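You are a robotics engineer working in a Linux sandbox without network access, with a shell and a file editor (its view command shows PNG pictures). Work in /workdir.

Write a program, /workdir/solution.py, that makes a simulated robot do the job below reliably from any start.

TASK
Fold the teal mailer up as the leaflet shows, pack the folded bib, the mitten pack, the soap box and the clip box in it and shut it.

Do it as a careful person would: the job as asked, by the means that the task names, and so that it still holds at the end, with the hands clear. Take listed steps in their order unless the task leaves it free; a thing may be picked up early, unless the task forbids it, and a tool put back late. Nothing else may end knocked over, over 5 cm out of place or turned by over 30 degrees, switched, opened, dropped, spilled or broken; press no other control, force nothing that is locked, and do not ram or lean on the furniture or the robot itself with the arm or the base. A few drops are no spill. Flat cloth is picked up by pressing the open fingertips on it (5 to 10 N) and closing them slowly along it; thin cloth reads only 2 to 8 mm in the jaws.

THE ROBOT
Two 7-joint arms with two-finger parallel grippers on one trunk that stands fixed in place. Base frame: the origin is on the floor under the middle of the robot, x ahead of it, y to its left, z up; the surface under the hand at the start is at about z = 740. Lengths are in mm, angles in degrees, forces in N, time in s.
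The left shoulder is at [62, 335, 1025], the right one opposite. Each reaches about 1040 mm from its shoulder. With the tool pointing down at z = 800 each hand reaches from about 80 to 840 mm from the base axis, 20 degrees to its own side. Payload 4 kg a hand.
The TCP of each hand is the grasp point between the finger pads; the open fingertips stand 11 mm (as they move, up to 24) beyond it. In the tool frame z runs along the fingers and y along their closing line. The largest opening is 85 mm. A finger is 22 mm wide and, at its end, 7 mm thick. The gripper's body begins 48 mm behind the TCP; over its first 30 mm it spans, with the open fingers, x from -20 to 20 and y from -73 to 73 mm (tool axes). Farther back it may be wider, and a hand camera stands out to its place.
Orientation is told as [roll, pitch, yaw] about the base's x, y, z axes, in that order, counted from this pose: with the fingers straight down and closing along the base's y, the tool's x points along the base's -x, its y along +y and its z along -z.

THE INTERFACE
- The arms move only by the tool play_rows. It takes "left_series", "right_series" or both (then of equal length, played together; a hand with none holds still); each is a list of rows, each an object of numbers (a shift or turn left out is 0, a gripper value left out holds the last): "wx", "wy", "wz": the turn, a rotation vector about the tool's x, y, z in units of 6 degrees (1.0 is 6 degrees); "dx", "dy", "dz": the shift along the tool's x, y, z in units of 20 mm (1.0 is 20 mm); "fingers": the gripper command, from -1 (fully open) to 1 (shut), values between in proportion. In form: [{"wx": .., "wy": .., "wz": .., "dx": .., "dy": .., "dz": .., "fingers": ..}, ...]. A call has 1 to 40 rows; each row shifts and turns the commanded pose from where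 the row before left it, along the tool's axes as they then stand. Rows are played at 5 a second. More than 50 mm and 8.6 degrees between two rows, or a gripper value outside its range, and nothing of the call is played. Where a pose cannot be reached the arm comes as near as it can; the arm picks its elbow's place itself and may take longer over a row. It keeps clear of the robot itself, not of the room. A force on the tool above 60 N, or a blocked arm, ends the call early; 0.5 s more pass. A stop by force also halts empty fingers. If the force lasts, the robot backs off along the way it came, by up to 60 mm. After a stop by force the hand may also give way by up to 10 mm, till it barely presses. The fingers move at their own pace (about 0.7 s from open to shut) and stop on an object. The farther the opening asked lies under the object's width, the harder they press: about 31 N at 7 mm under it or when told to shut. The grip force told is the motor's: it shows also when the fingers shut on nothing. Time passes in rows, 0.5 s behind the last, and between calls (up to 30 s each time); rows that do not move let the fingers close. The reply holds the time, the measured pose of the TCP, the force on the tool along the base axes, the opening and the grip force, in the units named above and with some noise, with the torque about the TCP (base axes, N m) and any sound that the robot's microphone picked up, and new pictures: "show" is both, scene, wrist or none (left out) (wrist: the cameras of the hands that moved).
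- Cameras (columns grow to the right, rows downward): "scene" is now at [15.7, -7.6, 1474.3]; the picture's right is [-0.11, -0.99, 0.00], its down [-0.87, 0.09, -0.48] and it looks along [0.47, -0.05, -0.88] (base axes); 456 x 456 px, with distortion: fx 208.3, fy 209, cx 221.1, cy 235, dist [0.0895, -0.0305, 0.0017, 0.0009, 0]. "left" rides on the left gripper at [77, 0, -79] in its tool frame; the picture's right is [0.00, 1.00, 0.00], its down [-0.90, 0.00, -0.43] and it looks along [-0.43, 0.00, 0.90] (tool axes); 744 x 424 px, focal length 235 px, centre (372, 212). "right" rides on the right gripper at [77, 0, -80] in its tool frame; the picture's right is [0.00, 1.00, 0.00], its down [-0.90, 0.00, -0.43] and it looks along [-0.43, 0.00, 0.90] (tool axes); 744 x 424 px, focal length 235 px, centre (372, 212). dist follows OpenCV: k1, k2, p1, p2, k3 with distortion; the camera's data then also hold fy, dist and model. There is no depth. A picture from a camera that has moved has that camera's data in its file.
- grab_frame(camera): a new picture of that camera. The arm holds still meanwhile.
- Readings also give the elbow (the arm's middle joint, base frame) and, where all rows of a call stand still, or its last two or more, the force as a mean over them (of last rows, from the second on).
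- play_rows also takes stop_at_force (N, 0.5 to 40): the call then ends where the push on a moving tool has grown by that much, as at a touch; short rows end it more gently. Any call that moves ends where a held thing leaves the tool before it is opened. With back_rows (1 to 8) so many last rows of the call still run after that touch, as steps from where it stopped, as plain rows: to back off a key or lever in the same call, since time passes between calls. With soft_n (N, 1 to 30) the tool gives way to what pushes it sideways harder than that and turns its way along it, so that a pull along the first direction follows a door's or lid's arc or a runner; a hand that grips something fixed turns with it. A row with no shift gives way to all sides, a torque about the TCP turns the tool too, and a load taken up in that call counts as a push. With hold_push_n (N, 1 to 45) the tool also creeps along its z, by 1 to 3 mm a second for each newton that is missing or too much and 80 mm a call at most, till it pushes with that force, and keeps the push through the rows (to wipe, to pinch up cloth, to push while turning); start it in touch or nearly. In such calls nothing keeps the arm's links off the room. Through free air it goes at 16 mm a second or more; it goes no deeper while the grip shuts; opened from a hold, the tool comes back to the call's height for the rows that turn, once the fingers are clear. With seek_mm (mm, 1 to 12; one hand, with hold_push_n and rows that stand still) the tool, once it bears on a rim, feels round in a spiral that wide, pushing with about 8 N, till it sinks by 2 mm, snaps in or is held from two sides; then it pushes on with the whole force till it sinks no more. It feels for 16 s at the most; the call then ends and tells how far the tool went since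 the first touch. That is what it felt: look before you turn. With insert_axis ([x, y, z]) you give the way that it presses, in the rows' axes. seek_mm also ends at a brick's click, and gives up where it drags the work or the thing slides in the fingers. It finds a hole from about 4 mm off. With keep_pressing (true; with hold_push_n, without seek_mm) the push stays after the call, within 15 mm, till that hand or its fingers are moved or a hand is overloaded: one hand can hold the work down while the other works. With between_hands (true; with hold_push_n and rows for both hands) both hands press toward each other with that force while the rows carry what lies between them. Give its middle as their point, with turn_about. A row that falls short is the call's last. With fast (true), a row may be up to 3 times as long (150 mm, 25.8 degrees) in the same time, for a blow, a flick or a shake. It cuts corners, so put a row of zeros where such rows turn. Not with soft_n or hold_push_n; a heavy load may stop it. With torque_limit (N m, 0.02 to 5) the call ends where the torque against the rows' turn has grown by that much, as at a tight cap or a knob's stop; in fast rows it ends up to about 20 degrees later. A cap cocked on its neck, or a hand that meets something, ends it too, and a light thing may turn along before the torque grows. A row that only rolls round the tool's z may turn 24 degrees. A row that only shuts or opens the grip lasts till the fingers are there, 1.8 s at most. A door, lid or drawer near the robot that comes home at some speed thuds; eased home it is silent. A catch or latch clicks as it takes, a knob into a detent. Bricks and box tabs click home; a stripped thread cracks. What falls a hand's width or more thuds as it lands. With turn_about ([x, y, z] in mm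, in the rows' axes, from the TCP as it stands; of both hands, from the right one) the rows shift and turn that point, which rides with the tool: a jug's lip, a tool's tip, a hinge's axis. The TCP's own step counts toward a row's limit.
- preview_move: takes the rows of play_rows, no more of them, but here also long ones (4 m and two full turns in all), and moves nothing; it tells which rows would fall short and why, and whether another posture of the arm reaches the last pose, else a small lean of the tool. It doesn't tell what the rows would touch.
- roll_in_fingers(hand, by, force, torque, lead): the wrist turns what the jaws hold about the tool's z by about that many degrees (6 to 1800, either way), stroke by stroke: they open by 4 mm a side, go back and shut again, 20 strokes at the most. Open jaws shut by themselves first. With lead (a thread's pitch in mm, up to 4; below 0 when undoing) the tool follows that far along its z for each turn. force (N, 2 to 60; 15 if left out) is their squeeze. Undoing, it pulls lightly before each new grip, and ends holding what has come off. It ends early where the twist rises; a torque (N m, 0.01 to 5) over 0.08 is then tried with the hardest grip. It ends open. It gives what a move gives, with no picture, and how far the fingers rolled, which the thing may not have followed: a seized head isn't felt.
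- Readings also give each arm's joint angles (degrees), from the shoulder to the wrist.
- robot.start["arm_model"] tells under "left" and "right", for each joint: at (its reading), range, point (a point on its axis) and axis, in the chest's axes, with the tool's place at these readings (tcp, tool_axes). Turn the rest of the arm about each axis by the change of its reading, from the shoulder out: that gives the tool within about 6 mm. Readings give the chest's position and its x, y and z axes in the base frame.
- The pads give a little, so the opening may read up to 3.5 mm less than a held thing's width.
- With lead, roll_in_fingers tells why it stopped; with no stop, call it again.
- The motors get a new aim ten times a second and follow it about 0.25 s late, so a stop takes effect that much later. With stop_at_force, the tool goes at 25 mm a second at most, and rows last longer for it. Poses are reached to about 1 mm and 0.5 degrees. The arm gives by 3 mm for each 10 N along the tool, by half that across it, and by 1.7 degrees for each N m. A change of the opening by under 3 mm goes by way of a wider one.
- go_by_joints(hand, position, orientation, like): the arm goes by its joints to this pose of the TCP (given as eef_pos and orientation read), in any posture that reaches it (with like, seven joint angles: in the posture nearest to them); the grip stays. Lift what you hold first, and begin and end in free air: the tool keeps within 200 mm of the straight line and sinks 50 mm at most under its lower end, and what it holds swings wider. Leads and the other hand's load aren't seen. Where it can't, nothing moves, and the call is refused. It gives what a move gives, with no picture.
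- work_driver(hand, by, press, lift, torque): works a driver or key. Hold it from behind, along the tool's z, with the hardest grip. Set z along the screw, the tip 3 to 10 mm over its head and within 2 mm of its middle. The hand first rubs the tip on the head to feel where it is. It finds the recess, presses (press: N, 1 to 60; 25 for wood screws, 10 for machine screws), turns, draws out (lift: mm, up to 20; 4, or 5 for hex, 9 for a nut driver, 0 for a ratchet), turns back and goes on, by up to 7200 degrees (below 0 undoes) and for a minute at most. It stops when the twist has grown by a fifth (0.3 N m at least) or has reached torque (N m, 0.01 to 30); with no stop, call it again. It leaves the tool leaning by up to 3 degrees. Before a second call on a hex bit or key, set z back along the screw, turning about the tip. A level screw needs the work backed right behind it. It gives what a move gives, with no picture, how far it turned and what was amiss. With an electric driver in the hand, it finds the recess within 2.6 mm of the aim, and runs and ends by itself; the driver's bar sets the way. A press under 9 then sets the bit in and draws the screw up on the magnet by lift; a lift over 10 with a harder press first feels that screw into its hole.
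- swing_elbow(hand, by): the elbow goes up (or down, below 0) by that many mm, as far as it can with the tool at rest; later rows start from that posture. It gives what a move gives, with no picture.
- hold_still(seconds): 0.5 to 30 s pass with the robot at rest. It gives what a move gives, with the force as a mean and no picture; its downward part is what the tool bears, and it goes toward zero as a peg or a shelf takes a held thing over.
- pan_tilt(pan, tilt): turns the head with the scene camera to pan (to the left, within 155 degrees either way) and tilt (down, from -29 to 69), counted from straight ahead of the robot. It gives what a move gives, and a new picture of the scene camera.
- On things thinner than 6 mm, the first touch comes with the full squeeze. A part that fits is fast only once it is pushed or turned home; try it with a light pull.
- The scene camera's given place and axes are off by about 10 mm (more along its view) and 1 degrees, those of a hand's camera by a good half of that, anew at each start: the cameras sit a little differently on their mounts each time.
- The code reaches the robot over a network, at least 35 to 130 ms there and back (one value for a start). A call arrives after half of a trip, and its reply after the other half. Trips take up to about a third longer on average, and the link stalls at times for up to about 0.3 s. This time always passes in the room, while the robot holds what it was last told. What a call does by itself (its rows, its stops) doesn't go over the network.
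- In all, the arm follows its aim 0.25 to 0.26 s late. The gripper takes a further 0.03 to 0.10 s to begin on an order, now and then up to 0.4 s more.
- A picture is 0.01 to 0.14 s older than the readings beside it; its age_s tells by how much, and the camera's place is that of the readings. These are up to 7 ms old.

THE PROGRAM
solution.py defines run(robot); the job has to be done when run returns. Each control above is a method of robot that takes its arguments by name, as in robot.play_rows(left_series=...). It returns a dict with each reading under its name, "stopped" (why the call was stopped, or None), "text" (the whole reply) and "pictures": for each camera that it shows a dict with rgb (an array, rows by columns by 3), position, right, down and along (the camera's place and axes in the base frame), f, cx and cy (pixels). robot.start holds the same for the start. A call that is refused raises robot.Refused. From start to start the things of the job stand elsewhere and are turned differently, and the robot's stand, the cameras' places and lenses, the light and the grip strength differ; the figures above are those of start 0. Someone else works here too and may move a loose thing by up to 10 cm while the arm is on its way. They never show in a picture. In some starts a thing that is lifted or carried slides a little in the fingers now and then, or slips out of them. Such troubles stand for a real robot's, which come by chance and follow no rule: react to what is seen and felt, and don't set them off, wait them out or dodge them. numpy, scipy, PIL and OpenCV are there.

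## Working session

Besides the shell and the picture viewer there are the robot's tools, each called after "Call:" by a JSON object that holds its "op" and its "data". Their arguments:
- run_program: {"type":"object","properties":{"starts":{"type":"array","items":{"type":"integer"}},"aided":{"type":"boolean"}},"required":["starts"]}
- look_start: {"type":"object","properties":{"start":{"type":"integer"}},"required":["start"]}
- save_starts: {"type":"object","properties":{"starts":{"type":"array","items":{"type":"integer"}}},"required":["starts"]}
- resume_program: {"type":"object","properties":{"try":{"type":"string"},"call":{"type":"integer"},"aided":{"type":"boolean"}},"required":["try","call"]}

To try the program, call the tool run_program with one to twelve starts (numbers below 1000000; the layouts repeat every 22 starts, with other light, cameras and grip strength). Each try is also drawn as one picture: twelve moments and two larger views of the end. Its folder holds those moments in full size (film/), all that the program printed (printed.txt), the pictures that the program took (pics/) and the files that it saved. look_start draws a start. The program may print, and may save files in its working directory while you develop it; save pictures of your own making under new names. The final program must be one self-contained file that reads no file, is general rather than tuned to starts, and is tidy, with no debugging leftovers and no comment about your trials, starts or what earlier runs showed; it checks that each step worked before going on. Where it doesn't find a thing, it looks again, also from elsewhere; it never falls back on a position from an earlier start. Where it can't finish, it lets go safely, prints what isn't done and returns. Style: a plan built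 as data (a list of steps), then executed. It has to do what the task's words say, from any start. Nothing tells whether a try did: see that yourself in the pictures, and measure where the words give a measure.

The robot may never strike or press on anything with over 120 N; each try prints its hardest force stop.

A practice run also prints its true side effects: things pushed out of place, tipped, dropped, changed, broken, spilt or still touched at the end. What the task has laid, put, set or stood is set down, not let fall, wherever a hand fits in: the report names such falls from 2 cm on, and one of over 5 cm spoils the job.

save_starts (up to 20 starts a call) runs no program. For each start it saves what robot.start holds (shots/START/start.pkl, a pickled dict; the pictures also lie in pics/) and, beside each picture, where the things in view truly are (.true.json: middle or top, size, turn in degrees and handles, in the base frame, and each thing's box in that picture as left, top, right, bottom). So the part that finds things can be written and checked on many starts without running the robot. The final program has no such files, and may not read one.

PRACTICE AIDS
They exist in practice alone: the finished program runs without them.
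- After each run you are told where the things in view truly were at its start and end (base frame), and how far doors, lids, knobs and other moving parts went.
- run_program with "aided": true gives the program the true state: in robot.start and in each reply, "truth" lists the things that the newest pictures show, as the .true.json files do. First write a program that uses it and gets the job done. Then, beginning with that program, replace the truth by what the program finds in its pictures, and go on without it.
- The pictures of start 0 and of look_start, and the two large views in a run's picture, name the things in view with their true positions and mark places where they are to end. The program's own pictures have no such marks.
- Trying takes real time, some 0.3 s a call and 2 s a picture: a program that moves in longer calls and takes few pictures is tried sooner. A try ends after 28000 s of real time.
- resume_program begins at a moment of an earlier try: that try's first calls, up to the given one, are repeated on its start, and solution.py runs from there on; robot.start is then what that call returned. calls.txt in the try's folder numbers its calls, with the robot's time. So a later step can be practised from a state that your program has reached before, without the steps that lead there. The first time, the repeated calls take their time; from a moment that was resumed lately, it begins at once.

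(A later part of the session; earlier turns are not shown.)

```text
truly, parts that move: teal mailer left wall top turns from 90 (shut) to 0 (open) degrees: 0 at the start, -0.4 to 99.2 on the way, 89.7 at the end; teal mailer left inner wall turns from 90 (shut) to 0 (open) degrees: 0 at the start, 0 to 108.6 on the way, 89.7 at the end; teal mailer left outer wall turns from 90 (shut) to 0 (open) degrees: -0 at the start, -0.1 to 90.4 on the way, 89.6 at the end; teal mailer left front ear turns from 90 (shut) to 0 (open) degrees: -0 at the start, -0 to 149.7 on the way, 89.5 at the end; teal mailer left back ear turns from 90 (shut) to 0 (open) degrees: 0 at the start, -27.9 to 146 on the way, 89.5 at the end; teal mailer right inner wall turns from 90 (shut) to 0 (open) degrees: 0 at the start, 0 to 107.9 on the way, 87.4 at the end; teal mailer right wall top turns from 90 (shut) to 0 (open) degrees: 0 at the start, 0 to 99.1 on the way, 92 at the end; teal mailer right front ear turns from 90 (shut) to 0 (open) degrees: -0 at the start, -0 to 150.2 on the way, 89.5 at the end
done 1672s

start 105: the program ran to its end; ended at 1288 s after 467 calls; force stops 0; side effects: gift mailer left side is still touched; gift mailer left roll is still touched; picture: runs/085_start105/film.png
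truly, at the start (base frame, mm): teal mailer middle [583.0, -118.0, 741.0], turned -103.0 degrees; folded bib middle [803.0, 52.0, 748.0], turned -162.0 degrees; teal mailer inside top [587.0, -119.0, 743.0], turned -103.0 degrees; mitten pack middle [517.0, 226.0, 748.0], turned 28.0 degrees; soap box middle [670.0, -379.0, 749.0], turned 116.0 degrees; clip box middle [599.0, -516.0, 748.0], turned 79.0 degrees; teal mailer left front ear middle [524.0, 26.0, 741.0], turned to -0.0 degrees (shut 90.0, open 0.0); teal mailer left inner wall middle [630.0, 80.0, 741.0], turned to 0.0 degrees (shut 90.0, open 0.0); teal mailer left wall top middle [622.0, 47.0, 741.0], turned to 0.0 degrees (shut 90.0, open 0.0); teal mailer right front ear middle [465.0, -221.0, 741.0], turned to -0.0 degrees (shut 90.0, open 0.0); teal mailer left outer wall middle [614.0, 13.0, 741.0], turned to -0.0 degrees (shut 90.0, open 0.0); teal mailer right inner wall middle [535.0, -317.0, 741.0], turned to 0.0 degrees (shut 90.0, open 0.0); teal mailer right wall top middle [543.0, -284.0, 741.0], turned to 0.0 degrees (shut 90.0, open 0.0); teal mailer right outer wall middle [551.0, -250.0, 741.0], turned to -0.0 degrees (shut 90.0, open 0.0); teal mailer right back ear middle [642.0, -263.0, 741.0], turned to 0.0 degrees (shut 90.0, open 0.0); teal mailer left back ear middle [700.0, -16.0, 741.0], turned to 0.0 degrees (shut 90.0, open 0.0)
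truly, at the end (base frame, mm): teal mailer middle [511.0, -6.0, 741.0], turned -90.0 degrees; folded bib middle [516.0, 55.0, 751.0], turned 178.0 degrees; teal mailer inside top [515.0, -6.0, 743.0], turned -90.0 degrees; mitten pack middle [515.0, -73.0, 751.0], turned 179.0 degrees; soap box middle [670.0, -379.0, 749.0], turned 116.0 degrees; clip box middle [599.0, -516.0, 748.0], turned 79.0 degrees; teal mailer left wall top middle [512.0, 94.0, 804.0], turned to 90.4 degrees (shut 90.0, open 0.0); teal mailer left outer wall middle [512.0, 98.0, 773.0], turned to 89.6 degrees (shut 90.0, open 0.0); teal mailer left inner wall middle [512.0, 90.0, 773.0], turned to 88.9 degrees (shut 90.0, open 0.0); teal mailer left front ear middle [477.0, 94.0, 773.0], turned to 89.5 degrees (shut 90.0, open 0.0); teal mailer left lid wing middle [579.0, 109.0, 864.0], turned to 0.1 degrees (shut 90.0, open 0.0); teal mailer tuck flap middle [583.0, -7.0, 950.0], turned to 0.5 degrees (shut 90.0, open 0.0); teal mailer front wall middle [449.0, -6.0, 773.0], turned to 88.2 degrees (shut 90.0, open 0.0); teal mailer back wall middle [573.0, -7.0, 773.0], turned to 86.6 degrees (shut 90.0, open 0.0); teal mailer lid middle [578.0, -7.0, 863.0], turned to 0.3 degrees (shut 90.0, open 0.0); teal mailer right lid wing middle [577.0, -122.0, 864.0], turned to 0.1 degrees (shut 90.0, open 0.0)
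truly, parts that move: teal mailer left front ear turns from 90 (shut) to 0 (open) degrees: -0 at the start, -0 to 151.4 on the way, 89.5 at the end; teal mailer left inner wall turns from 90 (shut) to 0 (open) degrees: 0 at the start, 0 to 109.3 on the way, 88.9 at the end; teal mailer left wall top turns from 90 (shut) to 0 (open) degrees: 0 at the start, -0.5 to 99.4 on the way, 90.4 at the end; teal mailer right front ear turns from 90 (shut) to 0 (open) degrees: -0 at the start, -0 to 152.1 on the way, 89.5 at the end; teal mailer left outer wall turns from 90 (shut) to 0 (open) degrees: -0 at the start, -0.3 to 90.3 on the way, 89.6 at the end; teal mailer right inner wall turns from 90 (shut) to 0 (open) degrees: 0 at the start, 0 to 99.6 on the way, 87.1 at the end; teal mailer right wall top turns from 90 (shut) to 0 (open) degrees: 0 at the start, 0 to 99.3 on the way, 92.3 at the end; teal mailer right outer wall turns from 90 (shut) to 0 (open) degrees: -0 at the start, -0 to 90.3 on the way, 89.5 at the end
overshoot test
19 pack the mitten pack TROUBLE the mitten pack does not lie right in the mailer

start 106: the program ran to its end; ended at 1309 s after 471 calls; force stops 0; side effects: gift mailer left side is still touched; gift mailer left roll is still touched; picture: runs/085_start106/film.png
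truly, at the start (base frame, mm): teal mailer middle [477.0, -50.0, 741.0], turned -118.0 degrees; folded bib middle [430.0, 190.0, 748.0], turned 92.0 degrees; teal mailer inside top [480.0, -52.0, 743.0], turned -118.0 degrees; mitten pack middle [694.0, 98.0, 748.0], turned 110.0 degrees; soap box middle [574.0, -369.0, 749.0], turned 158.0 degrees; clip box middle [443.0, -357.0, 748.0], turned -127.0 degrees; teal mailer right lid wing middle [585.0, -238.0, 741.0], turned to 0.0 degrees (shut 90.0, open 0.0); teal mailer left inner wall middle [572.0, 130.0, 741.0], turned to 0.0 degrees (shut 90.0, open 0.0); teal mailer left wall top middle [556.0, 100.0, 741.0], turned to 0.0 degrees (shut 90.0, open 0.0); teal mailer left front ear middle [455.0, 104.0, 741.0], turned to -0.0 degrees (shut 90.0, open 0.0); teal mailer left outer wall middle [539.0, 69.0, 741.0], turned to -0.0 degrees (shut 90.0, open 0.0); teal mailer right back ear middle [498.0, -205.0, 741.0], turned to 0.0 degrees (shut 90.0, open 0.0); teal mailer left back ear middle [616.0, 20.0, 741.0], turned to 0.0 degrees (shut 90.0, open 0.0); teal mailer right inner wall middle [382.0, -231.0, 741.0], turned to 0.0 degrees (shut 90.0, open 0.0); teal mailer front wall middle [395.0, -8.0, 741.0], turned to 0.0 degrees (shut 90.0, open 0.0); teal mailer tuck flap middle [715.0, -176.0, 741.0], turned to -0.0 degrees (shut 90.0, open 0.0)
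truly, at the end (base frame, mm): teal mailer middle [516.0, -8.0, 741.0], turned -91.0 degrees; folded bib middle [523.0, 52.0, 751.0], turned -1.0 degrees; teal mailer inside top [520.0, -8.0, 743.0], turned -91.0 degrees; mitten pack middle [519.0, -82.0, 751.0], turned -1.0 degrees; soap box middle [574.0, -369.0, 749.0], turned 158.0 degrees; clip box middle [443.0, -357.0, 748.0], turned -127.0 degrees; teal mailer left wall top middle [517.0, 92.0, 805.0], turned to 90.2 degrees (shut 90.0, open 0.0); teal mailer left outer wall middle [518.0, 95.0, 773.0], turned to 89.6 degrees (shut 90.0, open 0.0); teal mailer left inner wall middle [517.0, 88.0, 773.0], turned to 89.2 degrees (shut 90.0, open 0.0); teal mailer left front ear middle [483.0, 92.0, 772.0], turned to 89.5 degrees (shut 90.0, open 0.0); teal mailer left lid wing middle [585.0, 106.0, 864.0], turned to 0.1 degrees (shut 90.0, open 0.0); teal mailer tuck flap middle [587.0, -10.0, 950.0], turned to 0.6 degrees (shut 90.0, open 0.0); teal mailer front wall middle [454.0, -7.0, 773.0], turned to 88.3 degrees (shut 90.0, open 0.0); teal mailer back wall middle [578.0, -9.0, 773.0], turned to 86.9 degrees (shut 90.0, open 0.0); teal mailer lid middle [583.0, -10.0, 863.0], turned to 0.2 degrees (shut 90.0, open 0.0); teal mailer right lid wing middle [580.0, -125.0, 864.0], turned to 0.1 degrees (shut 90.0, open 0.0)
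truly, parts that move: teal mailer right lid wing turns from 90 (shut) to 0 (open) degrees: 0 at the start, 0 to 0.4 on the way, 0.1 at the end; teal mailer left inner wall turns from 90 (shut) to 0 (open) degrees: 0 at the start, 0 to 109.7 on the way, 89.2 at the end; teal mailer left wall top turns from 90 (shut) to 0 (open) degrees: 0 at the start, -0.5 to 99.4 on the way, 90.2 at the end; teal mailer left front ear turns from 90 (shut) to 0 (open) degrees: -0 at the start, -0 to 149.9 on the way, 89.5 at the end; teal mailer left outer wall turns from 90 (shut) to 0 (open) degrees: -0 at the start, -0.2 to 90.3 on the way, 89.6 at the end; teal mailer right back ear turns from 90 (shut) to 0 (open) degrees: 0 at the start, -28 to 153 on the way, 89.5 at the end; teal mailer left back ear turns from 90 (shut) to 0 (open) degrees: 0 at the start, -28 to 144.3 on the way, 89.5 at the end; teal mailer right inner wall turns from 90 (shut) to 0 (open) degrees: 0 at the start, 0 to 99.7 on the way, 86.1 at the end
overshoot test
19 pack the mitten pack TROUBLE the mitten pack does not lie right in the mailer

start 108: the program ran to its end; ended at 1393 s after 472 calls; force stops 0; side effects: none; picture: runs/085_start108/film.png
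truly, at the start (base frame, mm): teal mailer middle [562.0, -1.0, 741.0], turned -89.0 degrees; folded bib middle [711.0, 230.0, 748.0], turned -142.0 degrees; teal mailer inside top [566.0, -1.0, 743.0], turned -89.0 degrees; mitten pack middle [543.0, 352.0, 748.0], turned -77.0 degrees; soap box middle [512.0, -411.0, 749.0], turned 149.0 degrees; clip box middle [699.0, -221.0, 748.0], turned 49.0 degrees; teal mailer left wall top middle [557.0, 169.0, 741.0], turned to 0.0 degrees (shut 90.0, open 0.0); teal mailer left inner wall middle [556.0, 203.0, 741.0], turned to 0.0 degrees (shut 90.0, open 0.0); teal mailer left outer wall middle [558.0, 134.0, 741.0], turned to -0.0 degrees (shut 90.0, open 0.0); teal mailer left front ear middle [468.0, 124.0, 741.0], turned to -0.0 degrees (shut 90.0, open 0.0); teal mailer left back ear middle [649.0, 129.0, 741.0], turned to 0.0 degrees (shut 90.0, open 0.0); teal mailer front wall middle [470.0, -3.0, 741.0], turned to 0.0 degrees (shut 90.0, open 0.0); teal mailer right inner wall middle [567.0, -205.0, 741.0], turned to 0.0 degrees (shut 90.0, open 0.0); teal mailer right wall top middle [566.0, -171.0, 741.0], turned to 0.0 degrees (shut 90.0, open 0.0); teal mailer right front ear middle [474.0, -130.0, 741.0], turned to -0.0 degrees (shut 90.0, open 0.0); teal mailer back wall middle [654.0, 2.0, 741.0], turned to -0.0 degrees (shut 90.0, open 0.0)
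truly, at the end (base frame, mm): teal mailer middle [516.0, -10.0, 741.0], turned -92.0 degrees; folded bib middle [521.0, 48.0, 751.0], turned 177.0 degrees; teal mailer inside top [520.0, -10.0, 743.0], turned -92.0 degrees; mitten pack middle [518.0, -70.0, 751.0], turned 178.0 degrees; soap box middle [545.0, -8.0, 752.0], turned -93.0 degrees; clip box middle [499.0, -9.0, 751.0], turned 88.0 degrees; teal mailer left wall top middle [519.0, 90.0, 805.0], turned to 89.1 degrees (shut 90.0, open 0.0); teal mailer right wall top middle [512.0, -111.0, 804.0], turned to 91.7 degrees (shut 90.0, open 0.0); teal mailer left outer wall middle [519.0, 93.0, 773.0], turned to 89.6 degrees (shut 90.0, open 0.0); teal mailer right outer wall middle [512.0, -114.0, 773.0], turned to 89.6 degrees (shut 90.0, open 0.0); teal mailer left lid wing middle [519.0, 80.0, 779.0], turned to 94.4 degrees (shut 90.0, open 0.0); teal mailer left inner wall middle [519.0, 86.0, 774.0], turned to 90.2 degrees (shut 90.0, open 0.0); teal mailer right front ear middle [477.0, -109.0, 773.0], turned to 89.5 degrees (shut 90.0, open 0.0); teal mailer right lid wing middle [513.0, -100.0, 779.0], turned to 95.4 degrees (shut 90.0, open 0.0); teal mailer right inner wall middle [513.0, -107.0, 773.0], turned to 87.7 degrees (shut 90.0, open 0.0); teal mailer lid middle [516.0, -10.0, 802.0], turned to 91.0 degrees (shut 90.0, open 0.0)
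truly, parts that move: teal mailer left wall top turns from 90 (shut) to 0 (open) degrees: 0 at the start, -0.5 to 99.3 on the way, 89.1 at the end; teal mailer left inner wall turns from 90 (shut) to 0 (open) degrees: 0 at the start, 0 to 109.3 on the way, 90.2 at the end; teal mailer left outer wall turns from 90 (shut) to 0 (open) degrees: -0 at the start, -0.8 to 90.4 on the way, 89.6 at the end; teal mailer left front ear turns from 90 (shut) to 0 (open) degrees: -0 at the start, -0 to 150 on the way, 89.5 at the end; teal mailer left back ear turns from 90 (shut) to 0 (open) degrees: 0 at the start, -34.3 to 143.6 on the way, 89.5 at the end; teal mailer front wall turns from 90 (shut) to 0 (open) degrees: 0 at the start, 0 to 89.7 on the way, 87.1 at the end; teal mailer right inner wall turns from 90 (shut) to 0 (open) degrees: 0 at the start, 0 to 103.6 on the way, 87.7 at the end; teal mailer right wall top turns from 90 (shut) to 0 (open) degrees: 0 at the start, 0 to 99.3 on the way, 91.7 at the end
done 1611s

start 109: the program ran to its end; ended at 1716 s after 597 calls; force stops 0; side effects: none; picture: runs/085_start109/film.png
truly, at the start (base frame, mm): teal mailer middle [506.0, -135.0, 741.0], turned -82.0 degrees; folded bib middle [402.0, 174.0, 748.0], turned -82.0 degrees; teal mailer inside top [510.0, -134.0, 743.0], turned -82.0 degrees; mitten pack middle [562.0, 287.0, 748.0], turned 49.0 degrees; soap box middle [472.0, -468.0, 749.0], turned -4.0 degrees; clip box middle [672.0, -353.0, 748.0], turned -4.0 degrees; teal mailer right front ear middle [434.0, -273.0, 741.0], turned to -0.0 degrees (shut 90.0, open 0.0); teal mailer right outer wall middle [525.0, -268.0, 741.0], turned to -0.0 degrees (shut 90.0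, open 0.0); teal mailer right wall top middle [530.0, -303.0, 741.0], turned to 0.0 degrees (shut 90.0, open 0.0); teal mailer left inner wall middle [478.0, 67.0, 741.0], turned to 0.0 degrees (shut 90.0, open 0.0); teal mailer right inner wall middle [535.0, -337.0, 741.0], turned to 0.0 degrees (shut 90.0, open 0.0); teal mailer left wall top middle [482.0, 33.0, 741.0], turned to 0.0 degrees (shut 90.0, open 0.0); teal mailer front wall middle [416.0, -148.0, 741.0], turned to 0.0 degrees (shut 90.0, open 0.0); teal mailer left outer wall middle [487.0, -1.0, 741.0], turned to -0.0 degrees (shut 90.0, open 0.0); teal mailer left back ear middle [578.0, 4.0, 741.0], turned to 0.0 degrees (shut 90.0, open 0.0); teal mailer right back ear middle [614.0, -248.0, 741.0], turned to 0.0 degrees (shut 90.0, open 0.0)
truly, at the end (base frame, mm): teal mailer middle [518.0, -9.0, 741.0], turned -90.0 degrees; folded bib middle [524.0, 49.0, 751.0], turned 179.0 degrees; teal mailer inside top [522.0, -9.0, 743.0], turned -90.0 degrees; mitten pack middle [521.0, -68.0, 751.0], turned -179.0 degrees; soap box middle [548.0, -9.0, 752.0], turned 89.0 degrees; clip box middle [501.0, -10.0, 751.0], turned -91.0 degrees; teal mailer left wall top middle [518.0, 91.0, 804.0], turned to 91.3 degrees (shut 90.0, open 0.0); teal mailer right wall top middle [517.0, -109.0, 805.0], turned to 88.6 degrees (shut 90.0, open 0.0); teal mailer left outer wall middle [518.0, 94.0, 773.0], turned to 89.6 degrees (shut 90.0, open 0.0); teal mailer right outer wall middle [517.0, -113.0, 773.0], turned to 89.6 degrees (shut 90.0, open 0.0); teal mailer left lid wing middle [519.0, 81.0, 779.0], turned to 93.7 degrees (shut 90.0, open 0.0); teal mailer left inner wall middle [518.0, 87.0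, 773.0], turned to 88.0 degrees (shut 90.0, open 0.0); teal mailer right lid wing middle [518.0, -101.0, 779.0], turned to 90.8 degrees (shut 90.0, open 0.0); teal mailer right front ear middle [481.0, -109.0, 774.0], turned to 89.5 degrees (shut 90.0, open 0.0); teal mailer right inner wall middle [517.0, -106.0, 774.0], turned to 90.7 degrees (shut 90.0, open 0.0); teal mailer lid middle [518.0, -9.0, 802.0], turned to 91.0 degrees (shut 90.0, open 0.0)
truly, parts that move: teal mailer right front ear turns from 90 (shut) to 0 (open) degrees: -0 at the start, -0 to 150.7 on the way, 89.5 at the end; teal mailer right outer wall turns from 90 (shut) to 0 (open) degrees: -0 at the start, -0 to 90.3 on the way, 89.6 at the end; teal mailer right wall top turns from 90 (shut) to 0 (open) degrees: 0 at the start, -0.1 to 99.4 on the way, 88.6 at the end; teal mailer left inner wall turns from 90 (shut) to 0 (open) degrees: 0 at the start, 0 to 108.7 on the way, 88 at the end; teal mailer right inner wall turns from 90 (shut) to 0 (open) degrees: 0 at the start, 0 to 109.3 on the way, 90.7 at the end; teal mailer left wall top turns from 90 (shut) to 0 (open) degrees: 0 at the start, -0.5 to 99.3 on the way, 91.3 at the end; teal mailer front wall turns from 90 (shut) to 0 (open) degrees: 0 at the start, 0 to 89.6 on the way, 85.7 at the end; teal mailer left outer wall turns from 90 (shut) to 0 (open) degrees: -0 at the start, -0.1 to 90.4 on the way, 89.6 at the end
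overshoot test
done 1874s

start 110: the program ran to its end; ended at 1229 s after 444 calls; force stops 0; side effects: gift mailer left side is still touched; gift mailer left roll is still touched; picture: runs/085_start110/film.png
truly, at the start (base frame, mm): teal mailer middle [590.0, -63.0, 741.0], turned -107.0 degrees; folded bib middle [553.0, 210.0, 748.0], turned -49.0 degrees; teal mailer inside top [594.0, -64.0, 743.0], turned -107.0 degrees; mitten pack middle [537.0, 321.0, 748.0], turned 35.0 degrees; soap box middle [542.0, -471.0, 749.0], turned 72.0 degrees; clip box middle [746.0, -412.0, 748.0], turned 40.0 degrees; teal mailer left front ear middle [541.0, 85.0, 741.0], turned to -0.0 degrees (shut 90.0, open 0.0); teal mailer left inner wall middle [650.0, 132.0, 741.0], turned to 0.0 degrees (shut 90.0, open 0.0); teal mailer left wall top middle [640.0, 99.0, 741.0], turned to 0.0 degrees (shut 90.0, open 0.0); teal mailer right inner wall middle [530.0, -258.0, 741.0], turned to 0.0 degrees (shut 90.0, open 0.0); teal mailer left outer wall middle [630.0, 66.0, 741.0], turned to -0.0 degrees (shut 90.0, open 0.0); teal mailer right wall top middle [540.0, -225.0, 741.0], turned to 0.0 degrees (shut 90.0, open 0.0); teal mailer right front ear middle [466.0, -157.0, 741.0], turned to -0.0 degrees (shut 90.0, open 0.0); teal mailer right outer wall middle [550.0, -192.0, 741.0], turned to -0.0 degrees (shut 90.0, open 0.0); teal mailer front wall middle [503.0, -36.0, 741.0], turned to 0.0 degrees (shut 90.0, open 0.0); teal mailer right back ear middle [640.0, -211.0, 741.0], turned to 0.0 degrees (shut 90.0, open 0.0)
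truly, at the end (base frame, mm): teal mailer middle [518.0, -4.0, 741.0], turned -91.0 degrees; folded bib middle [524.0, 54.0, 751.0], turned 178.0 degrees; teal mailer inside top [522.0, -4.0, 743.0], turned -91.0 degrees; mitten pack middle [524.0, -66.0, 751.0], turned -2.0 degrees; soap box middle [542.0, -471.0, 749.0], turned 72.0 degrees; clip box middle [746.0, -412.0, 748.0], turned 40.0 degrees; teal mailer left wall top middle [520.0, 96.0, 804.0], turned to 90.5 degrees (shut 90.0, open 0.0); teal mailer left outer wall middle [520.0, 99.0, 773.0], turned to 89.6 degrees (shut 90.0, open 0.0); teal mailer left inner wall middle [520.0, 92.0, 773.0], turned to 88.9 degrees (shut 90.0, open 0.0); teal mailer left front ear middle [485.0, 97.0, 772.0], turned to 89.5 degrees (shut 90.0, open 0.0); teal mailer left lid wing middle [586.0, 110.0, 864.0], turned to 0.1 degrees (shut 90.0, open 0.0); teal mailer tuck flap middle [586.0, -5.0, 950.0], turned to 0.6 degrees (shut 90.0, open 0.0); teal mailer front wall middle [456.0, -3.0, 773.0], turned to 88.3 degrees (shut 90.0, open 0.0); teal mailer lid middle [583.0, -5.0, 863.0], turned to 0.3 degrees (shut 90.0, open 0.0); teal mailer back wall middle [580.0, -5.0, 773.0], turned to 87.4 degrees (shut 90.0, open 0.0); teal mailer right lid wing middle [581.0, -121.0, 864.0], turned to 0.1 degrees (shut 90.0, open 0.0)
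truly, parts that move: teal mailer left front ear turns from 90 (shut) to 0 (open) degrees: -0 at the start, -0 to 150.3 on the way, 89.5 at the end; teal mailer left inner wall turns from 90 (shut) to 0 (open) degrees: 0 at the start, 0 to 108.4 on the way, 88.9 at the end; teal mailer left wall top turns from 90 (shut) to 0 (open) degrees: 0 at the start, -0.5 to 99.4 on the way, 90.5 at the end; teal mailer right inner wall turns from 90 (shut) to 0 (open) degrees: 0 at the start, 0 to 109.6 on the way, 89.5 at the end; teal mailer left outer wall turns from 90 (shut) to 0 (open) degrees: -0 at the start, -0.2 to 90.3 on the way, 89.6 at the end; teal mailer right wall top turns from 90 (shut) to 0 (open) degrees: 0 at the start, 0 to 99.1 on the way, 89.9 at the end; teal mailer right front ear turns from 90 (shut) to 0 (open) degrees: -0 at the start, -0 to 149.1 on the way, 89.5 at the end; teal mailer right outer wall turns from 90 (shut) to 0 (open) degrees: -0 at the start, -0 to 90.2 on the way, 89.5 at the end
overshoot test
19 pack the mitten pack TROUBLE the mitten pack does not lie right in the mailer

start 111: the program ran to its end; ended at 964 s after 305 calls; force stops 0; side effects: none; picture: runs/085_start111/film.png
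truly, at the start (base frame, mm): teal mailer middle [592.0, -10.0, 741.0], turned -126.0 degrees; folded bib middle [777.0, 320.0, 748.0], turned -109.0 degrees; teal mailer inside top [596.0, -13.0, 743.0], turned -126.0 degrees; mitten pack middle [556.0, 374.0, 748.0], turned -51.0 degrees; soap box middle [564.0, -260.0, 749.0], turned -29.0 degrees; clip box middle [558.0, -346.0, 748.0], turned -23.0 degrees; teal mailer right inner wall middle [474.0, -176.0, 741.0], turned to 0.0 degrees (shut 90.0, open 0.0); teal mailer right wall top middle [494.0, -149.0, 741.0], turned to 0.0 degrees (shut 90.0, open 0.0); teal mailer right outer wall middle [514.0, -120.0, 741.0], turned to -0.0 degrees (shut 90.0, open 0.0); teal mailer right back ear middle [592.0, -166.0, 741.0], turned to 0.0 degrees (shut 90.0, open 0.0); teal mailer right front ear middle [445.0, -61.0, 741.0], turned to -0.0 degrees (shut 90.0, open 0.0); teal mailer right lid wing middle [674.0, -211.0, 741.0], turned to 0.0 degrees (shut 90.0, open 0.0); teal mailer left front ear middle [593.0, 146.0, 741.0], turned to -0.0 degrees (shut 90.0, open 0.0); teal mailer front wall middle [518.0, 43.0, 741.0], turned to 0.0 degrees (shut 90.0, open 0.0); teal mailer back wall middle [667.0, -64.0, 741.0], turned to -0.0 degrees (shut 90.0, open 0.0); teal mailer left outer wall middle [671.0, 99.0, 741.0], turned to -0.0 degrees (shut 90.0, open 0.0)
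truly, at the end (base frame, mm): teal mailer middle [520.0, 34.0, 741.0], turned -91.0 degrees; folded bib middle [515.0, 163.0, 748.0], turned 178.0 degrees; teal mailer inside top [524.0, 34.0, 743.0], turned -91.0 degrees; mitten pack middle [556.0, 374.0, 748.0], turned -51.0 degrees; soap box middle [564.0, -260.0, 749.0], turned -29.0 degrees; clip box middle [558.0, -346.0, 748.0], turned -23.0 degrees; teal mailer left lid wing middle [583.0, 149.0, 864.0], turned to 0.1 degrees (shut 90.0, open 0.0); teal mailer tuck flap middle [582.0, 34.0, 950.0], turned to 0.7 degrees (shut 90.0, open 0.0); teal mailer right lid wing middle [580.0, -82.0, 864.0], turned to 0.1 degrees (shut 90.0, open 0.0); teal mailer lid middle [582.0, 34.0, 863.0], turned to 0.1 degrees (shut 90.0, open 0.0); teal mailer left wall top middle [521.0, 135.0, 804.0], turned to 91.6 degrees (shut 90.0, open 0.0); teal mailer left outer wall middle [521.0, 138.0, 773.0], turned to 89.6 degrees (shut 90.0, open 0.0); teal mailer left inner wall middle [521.0, 131.0, 773.0], turned to 87.8 degrees (shut 90.0, open 0.0); teal mailer right wall top middle [518.0, -66.0, 804.0], turned to 93.5 degrees (shut 90.0, open 0.0); teal mailer back wall middle [581.0, 34.0, 773.0], turned to 89.2 degrees (shut 90.0, open 0.0); teal mailer right outer wall middle [518.0, -69.0, 773.0], turned to 89.6 degrees (shut 90.0, open 0.0)
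truly, parts that move: teal mailer right inner wall turns from 90 (shut) to 0 (open) degrees: 0 at the start, 0 to 99.9 on the way, 85.9 at the end; teal mailer right wall top turns from 90 (shut) to 0 (open) degrees: 0 at the start, 0 to 98.9 on the way, 93.5 at the end; teal mailer right outer wall turns from 90 (shut) to 0 (open) degrees: -0 at the start, -0 to 90.2 on the way, 89.6 at the end; teal mailer right back ear turns from 90 (shut) to 0 (open) degrees: 0 at the start, -43.3 to 148.8 on the way, 89.5 at the end; teal mailer right front ear turns from 90 (shut) to 0 (open) degrees: -0 at the start, -0 to 151.9 on the way, 89.5 at the end; teal mailer right lid wing turns from 90 (shut) to 0 (open) degrees: 0 at the start, 0 to 0.2 on the way, 0.1 at the end; teal mailer left front ear turns from 90 (shut) to 0 (open) degrees: -0 at the start, -0 to 151.1 on the way, 89.5 at the end; teal mailer front wall turns from 90 (shut) to 0 (open) degrees: 0 at the start, 0 to 89.5 on the way, 89.1 at the end
overshoot test
18 pack the folded bib TROUBLE the folded bib is out of reach, or there is no room to set it aside

start 112: the program ran to its end; ended at 1530 s after 515 calls; force stops 0; side effects: none; picture: runs/085_start112/film.png
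truly, at the start (base frame, mm): teal mailer middle [525.0, 111.0, 741.0], turned -96.0 degrees; folded bib middle [780.0, 312.0, 748.0], turned 17.0 degrees; teal mailer inside top [529.0, 111.0, 743.0], turned -96.0 degrees; mitten pack middle [753.0, 444.0, 748.0], turned 39.0 degrees; soap box middle [781.0, -232.0, 749.0], turned 75.0 degrees; clip box middle [684.0, -184.0, 748.0], turned -49.0 degrees; blue plug middle [582.0, -505.0, 746.0], turned -90.0 degrees
truly, at the end (base frame, mm): teal mailer middle [516.0, 57.0, 741.0], turned -89.0 degrees; folded bib middle [525.0, 116.0, 751.0], turned 1.0 degrees; teal mailer inside top [520.0, 57.0, 743.0], turned -89.0 degrees; mitten pack middle [524.0, -2.0, 751.0], turned 3.0 degrees; soap box middle [543.0, 56.0, 752.0], turned 91.0 degrees; clip box middle [496.0, 56.0, 751.0], turned 91.0 degrees; teal mailer right wall top middle [517.0, -44.0, 805.0], turned to 89.9 degrees (shut 90.0, open 0.0); teal mailer left wall top middle [515.0, 157.0, 804.0], turned to 92.0 degrees (shut 90.0, open 0.0); teal mailer right outer wall middle [517.0, -47.0, 773.0], turned to 89.6 degrees (shut 90.0, open 0.0); teal mailer left outer wall middle [515.0, 160.0, 773.0], turned to 89.6 degrees (shut 90.0, open 0.0); teal mailer right lid wing middle [517.0, -33.0, 779.0], turned to 94.9 degrees (shut 90.0, open 0.0); teal mailer right front ear middle [482.0, -44.0, 773.0], turned to 89.5 degrees (shut 90.0, open 0.0); teal mailer right inner wall middle [517.0, -40.0, 774.0], turned to 89.4 degrees (shut 90.0, open 0.0); teal mailer left lid wing middle [515.0, 147.0, 779.0], turned to 93.5 degrees (shut 90.0, open 0.0); teal mailer left inner wall middle [515.0, 153.0, 773.0], turned to 87.3 degrees (shut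 90.0, open 0.0); teal mailer lid middle [516.0, 57.0, 802.0], turned to 91.0 degrees (shut 90.0, open 0.0)
truly, parts that move: teal mailer left front ear turns from 90 (shut) to 0 (open) degrees: -0 at the start, -0 to 153.5 on the way, 89.7 at the end; teal mailer left outer wall turns from 90 (shut) to 0 (open) degrees: -0 at the start, -0.1 to 90.4 on the way, 89.6 at the end; teal mailer left wall top turns from 90 (shut) to 0 (open) degrees: 0 at the start, -0.5 to 99.4 on the way, 92 at the end; teal mailer left inner wall turns from 90 (shut) to 0 (open) degrees: 0 at the start, 0 to 108.2 on the way, 87.3 at the end; teal mailer front wall turns from 90 (shut) to 0 (open) degrees: 0 at the start, 0 to 89.8 on the way, 86.7 at the end; teal mailer left back ear turns from 90 (shut) to 0 (open) degrees: 0 at the start, -27.9 to 145.9 on the way, 89.5 at the end; teal mailer back wall turns from 90 (shut) to 0 (open) degrees: -0 at the start, -0 to 148 on the way, 91.2 at the end; teal mailer right front ear turns from 90 (shut) to 0 (open) degrees: -0 at the start, -0 to 151.9 on the way, 89.5 at the end
done 1694s

start 114: the program ran to its end; ended at 1307 s after 480 calls; force stops 0; side effects: gift mailer left side is still touched; gift mailer left roll is still touched; picture: runs/085_start114/film.png
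truly, at the start (base frame, mm): teal mailer middle [521.0, 4.0, 741.0], turned -104.0 degrees; folded bib middle [800.0, 197.0, 748.0], turned 98.0 degrees; teal mailer inside top [524.0, 3.0, 743.0], turned -104.0 degrees; mitten pack middle [625.0, 332.0, 748.0], turned -22.0 degrees; soap box middle [503.0, -457.0, 749.0], turned -31.0 degrees; clip box middle [572.0, -364.0, 748.0], turned 160.0 degrees; teal mailer left outer wall middle [554.0, 134.0, 741.0], turned to -0.0 degrees (shut 90.0, open 0.0); teal mailer left wall top middle [563.0, 168.0, 741.0], turned to 0.0 degrees (shut 90.0, open 0.0); teal mailer left front ear middle [464.0, 149.0, 741.0], turned to -0.0 degrees (shut 90.0, open 0.0); teal mailer left inner wall middle [572.0, 201.0, 741.0], turned to 0.0 degrees (shut 90.0, open 0.0); teal mailer left back ear middle [640.0, 104.0, 741.0], turned to 0.0 degrees (shut 90.0, open 0.0); teal mailer front wall middle [432.0, 27.0, 741.0], turned to 0.0 degrees (shut 90.0, open 0.0); teal mailer right inner wall middle [470.0, -194.0, 741.0], turned to 0.0 degrees (shut 90.0, open 0.0); teal mailer right wall top middle [478.0, -161.0, 741.0], turned to 0.0 degrees (shut 90.0, open 0.0); teal mailer back wall middle [610.0, -19.0, 741.0], turned to -0.0 degrees (shut 90.0, open 0.0); teal mailer right outer wall middle [487.0, -127.0, 741.0], turned to -0.0 degrees (shut 90.0, open 0.0)
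truly, at the end (base frame, mm): teal mailer middle [512.0, -5.0, 741.0], turned -89.0 degrees; folded bib middle [515.0, 55.0, 751.0], turned -180.0 degrees; teal mailer inside top [516.0, -5.0, 743.0], turned -89.0 degrees; mitten pack middle [519.0, -75.0, 751.0], turned -179.0 degrees; soap box middle [503.0, -457.0, 749.0], turned -31.0 degrees; clip box middle [572.0, -364.0, 748.0], turned 160.0 degrees; teal mailer left wall top middle [510.0, 95.0, 805.0], turned to 89.4 degrees (shut 90.0, open 0.0); teal mailer left outer wall middle [510.0, 99.0, 773.0], turned to 89.8 degrees (shut 90.0, open 0.0); teal mailer left inner wall middle [511.0, 91.0, 774.0], turned to 89.9 degrees (shut 90.0, open 0.0); teal mailer left front ear middle [476.0, 95.0, 772.0], turned to 89.6 degrees (shut 90.0, open 0.0); teal mailer left lid wing middle [573.0, 111.0, 864.0], turned to 0.1 degrees (shut 90.0, open 0.0); teal mailer tuck flap middle [575.0, -4.0, 950.0], turned to 0.6 degrees (shut 90.0, open 0.0); teal mailer front wall middle [450.0, -6.0, 773.0], turned to 88.5 degrees (shut 90.0, open 0.0); teal mailer lid middle [574.0, -4.0, 863.0], turned to 0.1 degrees (shut 90.0, open 0.0); teal mailer back wall middle [573.0, -4.0, 773.0], turned to 89.1 degrees (shut 90.0, open 0.0); teal mailer right lid wing middle [576.0, -119.0, 864.0], turned to 0.0 degrees (shut 90.0, open 0.0)
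truly, parts that move: teal mailer left outer wall turns from 90 (shut) to 0 (open) degrees: -0 at the start, -0.4 to 90.3 on the way, 89.8 at the end; teal mailer left wall top turns from 90 (shut) to 0 (open) degrees: 0 at the start, -0.5 to 99.4 on the way, 89.4 at the end; teal mailer left front ear turns from 90 (shut) to 0 (open) degrees: -0 at the start, -0 to 150.3 on the way, 89.6 at the end; teal mailer left inner wall turns from 90 (shut) to 0 (open) degrees: 0 at the start, 0 to 110.1 on the way, 89.9 at the end; teal mailer left back ear turns from 90 (shut) to 0 (open) degrees: 0 at the start, -49.7 to 145.7 on the way, 89.6 at the end; teal mailer front wall turns from 90 (shut) to 0 (open) degrees: 0 at the start, 0 to 89.9 on the way, 88.5 at the end; teal mailer right inner wall turns from 90 (shut) to 0 (open) degrees: 0 at the start, 0 to 109.9 on the way, 89 at the end; teal mailer right wall top turns from 90 (shut) to 0 (open) degrees: 0 at the start, 0 to 99.4 on the way, 90.3 at the end
overshoot test
19 pack the mitten pack TROUBLE the mitten pack does not lie right in the mailer

start 179: the program ran to its end; ended at 1838 s after 542 calls; force stops 0; side effects: none; picture: runs/085_start179/film.png
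truly, at the start (base frame, mm): teal mailer middle [507.0, -370.0, 741.0], turned -140.0 degrees; folded bib middle [701.0, -105.0, 748.0], turned -30.0 degrees; teal mailer inside top [510.0, -373.0, 743.0], turned -140.0 degrees; mitten pack middle [888.0, -422.0, 748.0], turned 55.0 degrees; clip box middle [278.0, -568.0, 748.0], turned 51.0 degrees; teal mailer right back ear middle [467.0, -521.0, 741.0], turned to 0.0 degrees (shut 90.0, open 0.0); teal mailer right lid wing middle [535.0, -585.0, 741.0], turned to 0.0 degrees (shut 90.0, open 0.0); teal mailer right wall top middle [376.0, -478.0, 741.0], turned to 0.0 degrees (shut 90.0, open 0.0); teal mailer right inner wall middle [350.0, -500.0, 741.0], turned to 0.0 degrees (shut 90.0, open 0.0); teal mailer right outer wall middle [403.0, -456.0, 741.0], turned to -0.0 degrees (shut 90.0, open 0.0); teal mailer back wall middle [566.0, -441.0, 741.0], turned to -0.0 degrees (shut 90.0, open 0.0); teal mailer lid middle [624.0, -511.0, 741.0], turned to -0.0 degrees (shut 90.0, open 0.0); teal mailer right front ear middle [352.0, -381.0, 741.0], turned to -0.0 degrees (shut 90.0, open 0.0); teal mailer tuck flap middle [679.0, -577.0, 741.0], turned to -0.0 degrees (shut 90.0, open 0.0); teal mailer front wall middle [449.0, -299.0, 741.0], turned to 0.0 degrees (shut 90.0, open 0.0); mailer leaflet middle [716.0, -790.0, 873.0], turned -136.0 degrees
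truly, at the end (base frame, mm): teal mailer middle [573.0, -224.0, 741.0], turned -89.0 degrees; folded bib middle [578.0, -168.0, 751.0], turned 1.0 degrees; teal mailer inside top [577.0, -224.0, 743.0], turned -89.0 degrees; mitten pack middle [577.0, -282.0, 751.0], turned -178.0 degrees; soap box middle [596.0, -225.0, 752.0], turned 92.0 degrees; clip box middle [553.0, -227.0, 751.0], turned 91.0 degrees; teal mailer left wall top middle [571.0, -124.0, 804.0], turned to 91.6 degrees (shut 90.0, open 0.0); teal mailer right wall top middle [574.0, -324.0, 805.0], turned to 89.6 degrees (shut 90.0, open 0.0); teal mailer left outer wall middle [571.0, -121.0, 773.0], turned to 89.6 degrees (shut 90.0, open 0.0); teal mailer right outer wall middle [574.0, -328.0, 773.0], turned to 89.6 degrees (shut 90.0, open 0.0); teal mailer left lid wing middle [571.0, -134.0, 779.0], turned to 95.3 degrees (shut 90.0, open 0.0); teal mailer right lid wing middle [575.0, -315.0, 779.0], turned to 92.0 degrees (shut 90.0, open 0.0); teal mailer right front ear middle [538.0, -325.0, 774.0], turned to 89.5 degrees (shut 90.0, open 0.0); teal mailer right inner wall middle [574.0, -321.0, 774.0], turned to 89.7 degrees (shut 90.0, open 0.0); teal mailer lid middle [573.0, -224.0, 802.0], turned to 91.0 degrees (shut 90.0, open 0.0); mailer leaflet middle [640.0, -861.0, 873.0], turned -125.0 degrees
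truly, parts that move: teal mailer right back ear turns from 90 (shut) to 0 (open) degrees: 0 at the start, -47.7 to 151.1 on the way, 89.5 at the end; teal mailer right lid wing turns from 90 (shut) to 0 (open) degrees: 0 at the start, 0 to 156.6 on the way, 92 at the end; teal mailer right wall top turns from 90 (shut) to 0 (open) degrees: 0 at the start, 0 to 99.5 on the way, 89.6 at the end; teal mailer right inner wall turns from 90 (shut) to 0 (open) degrees: 0 at the start, 0 to 109.4 on the way, 89.7 at the end; teal mailer right outer wall turns from 90 (shut) to 0 (open) degrees: -0 at the start, -0 to 90.3 on the way, 89.6 at the end; teal mailer back wall turns from 90 (shut) to 0 (open) degrees: -0 at the start, -0 to 152.8 on the way, 91.2 at the end; teal mailer lid turns from 90 (shut) to 0 (open) degrees: -0 at the start, -5.8 to 91 on the way, 91 at the end; teal mailer right front ear turns from 90 (shut) to 0 (open) degrees: -0 at the start, -0 to 149.1 on the way, 89.5 at the end
done 1984s
```

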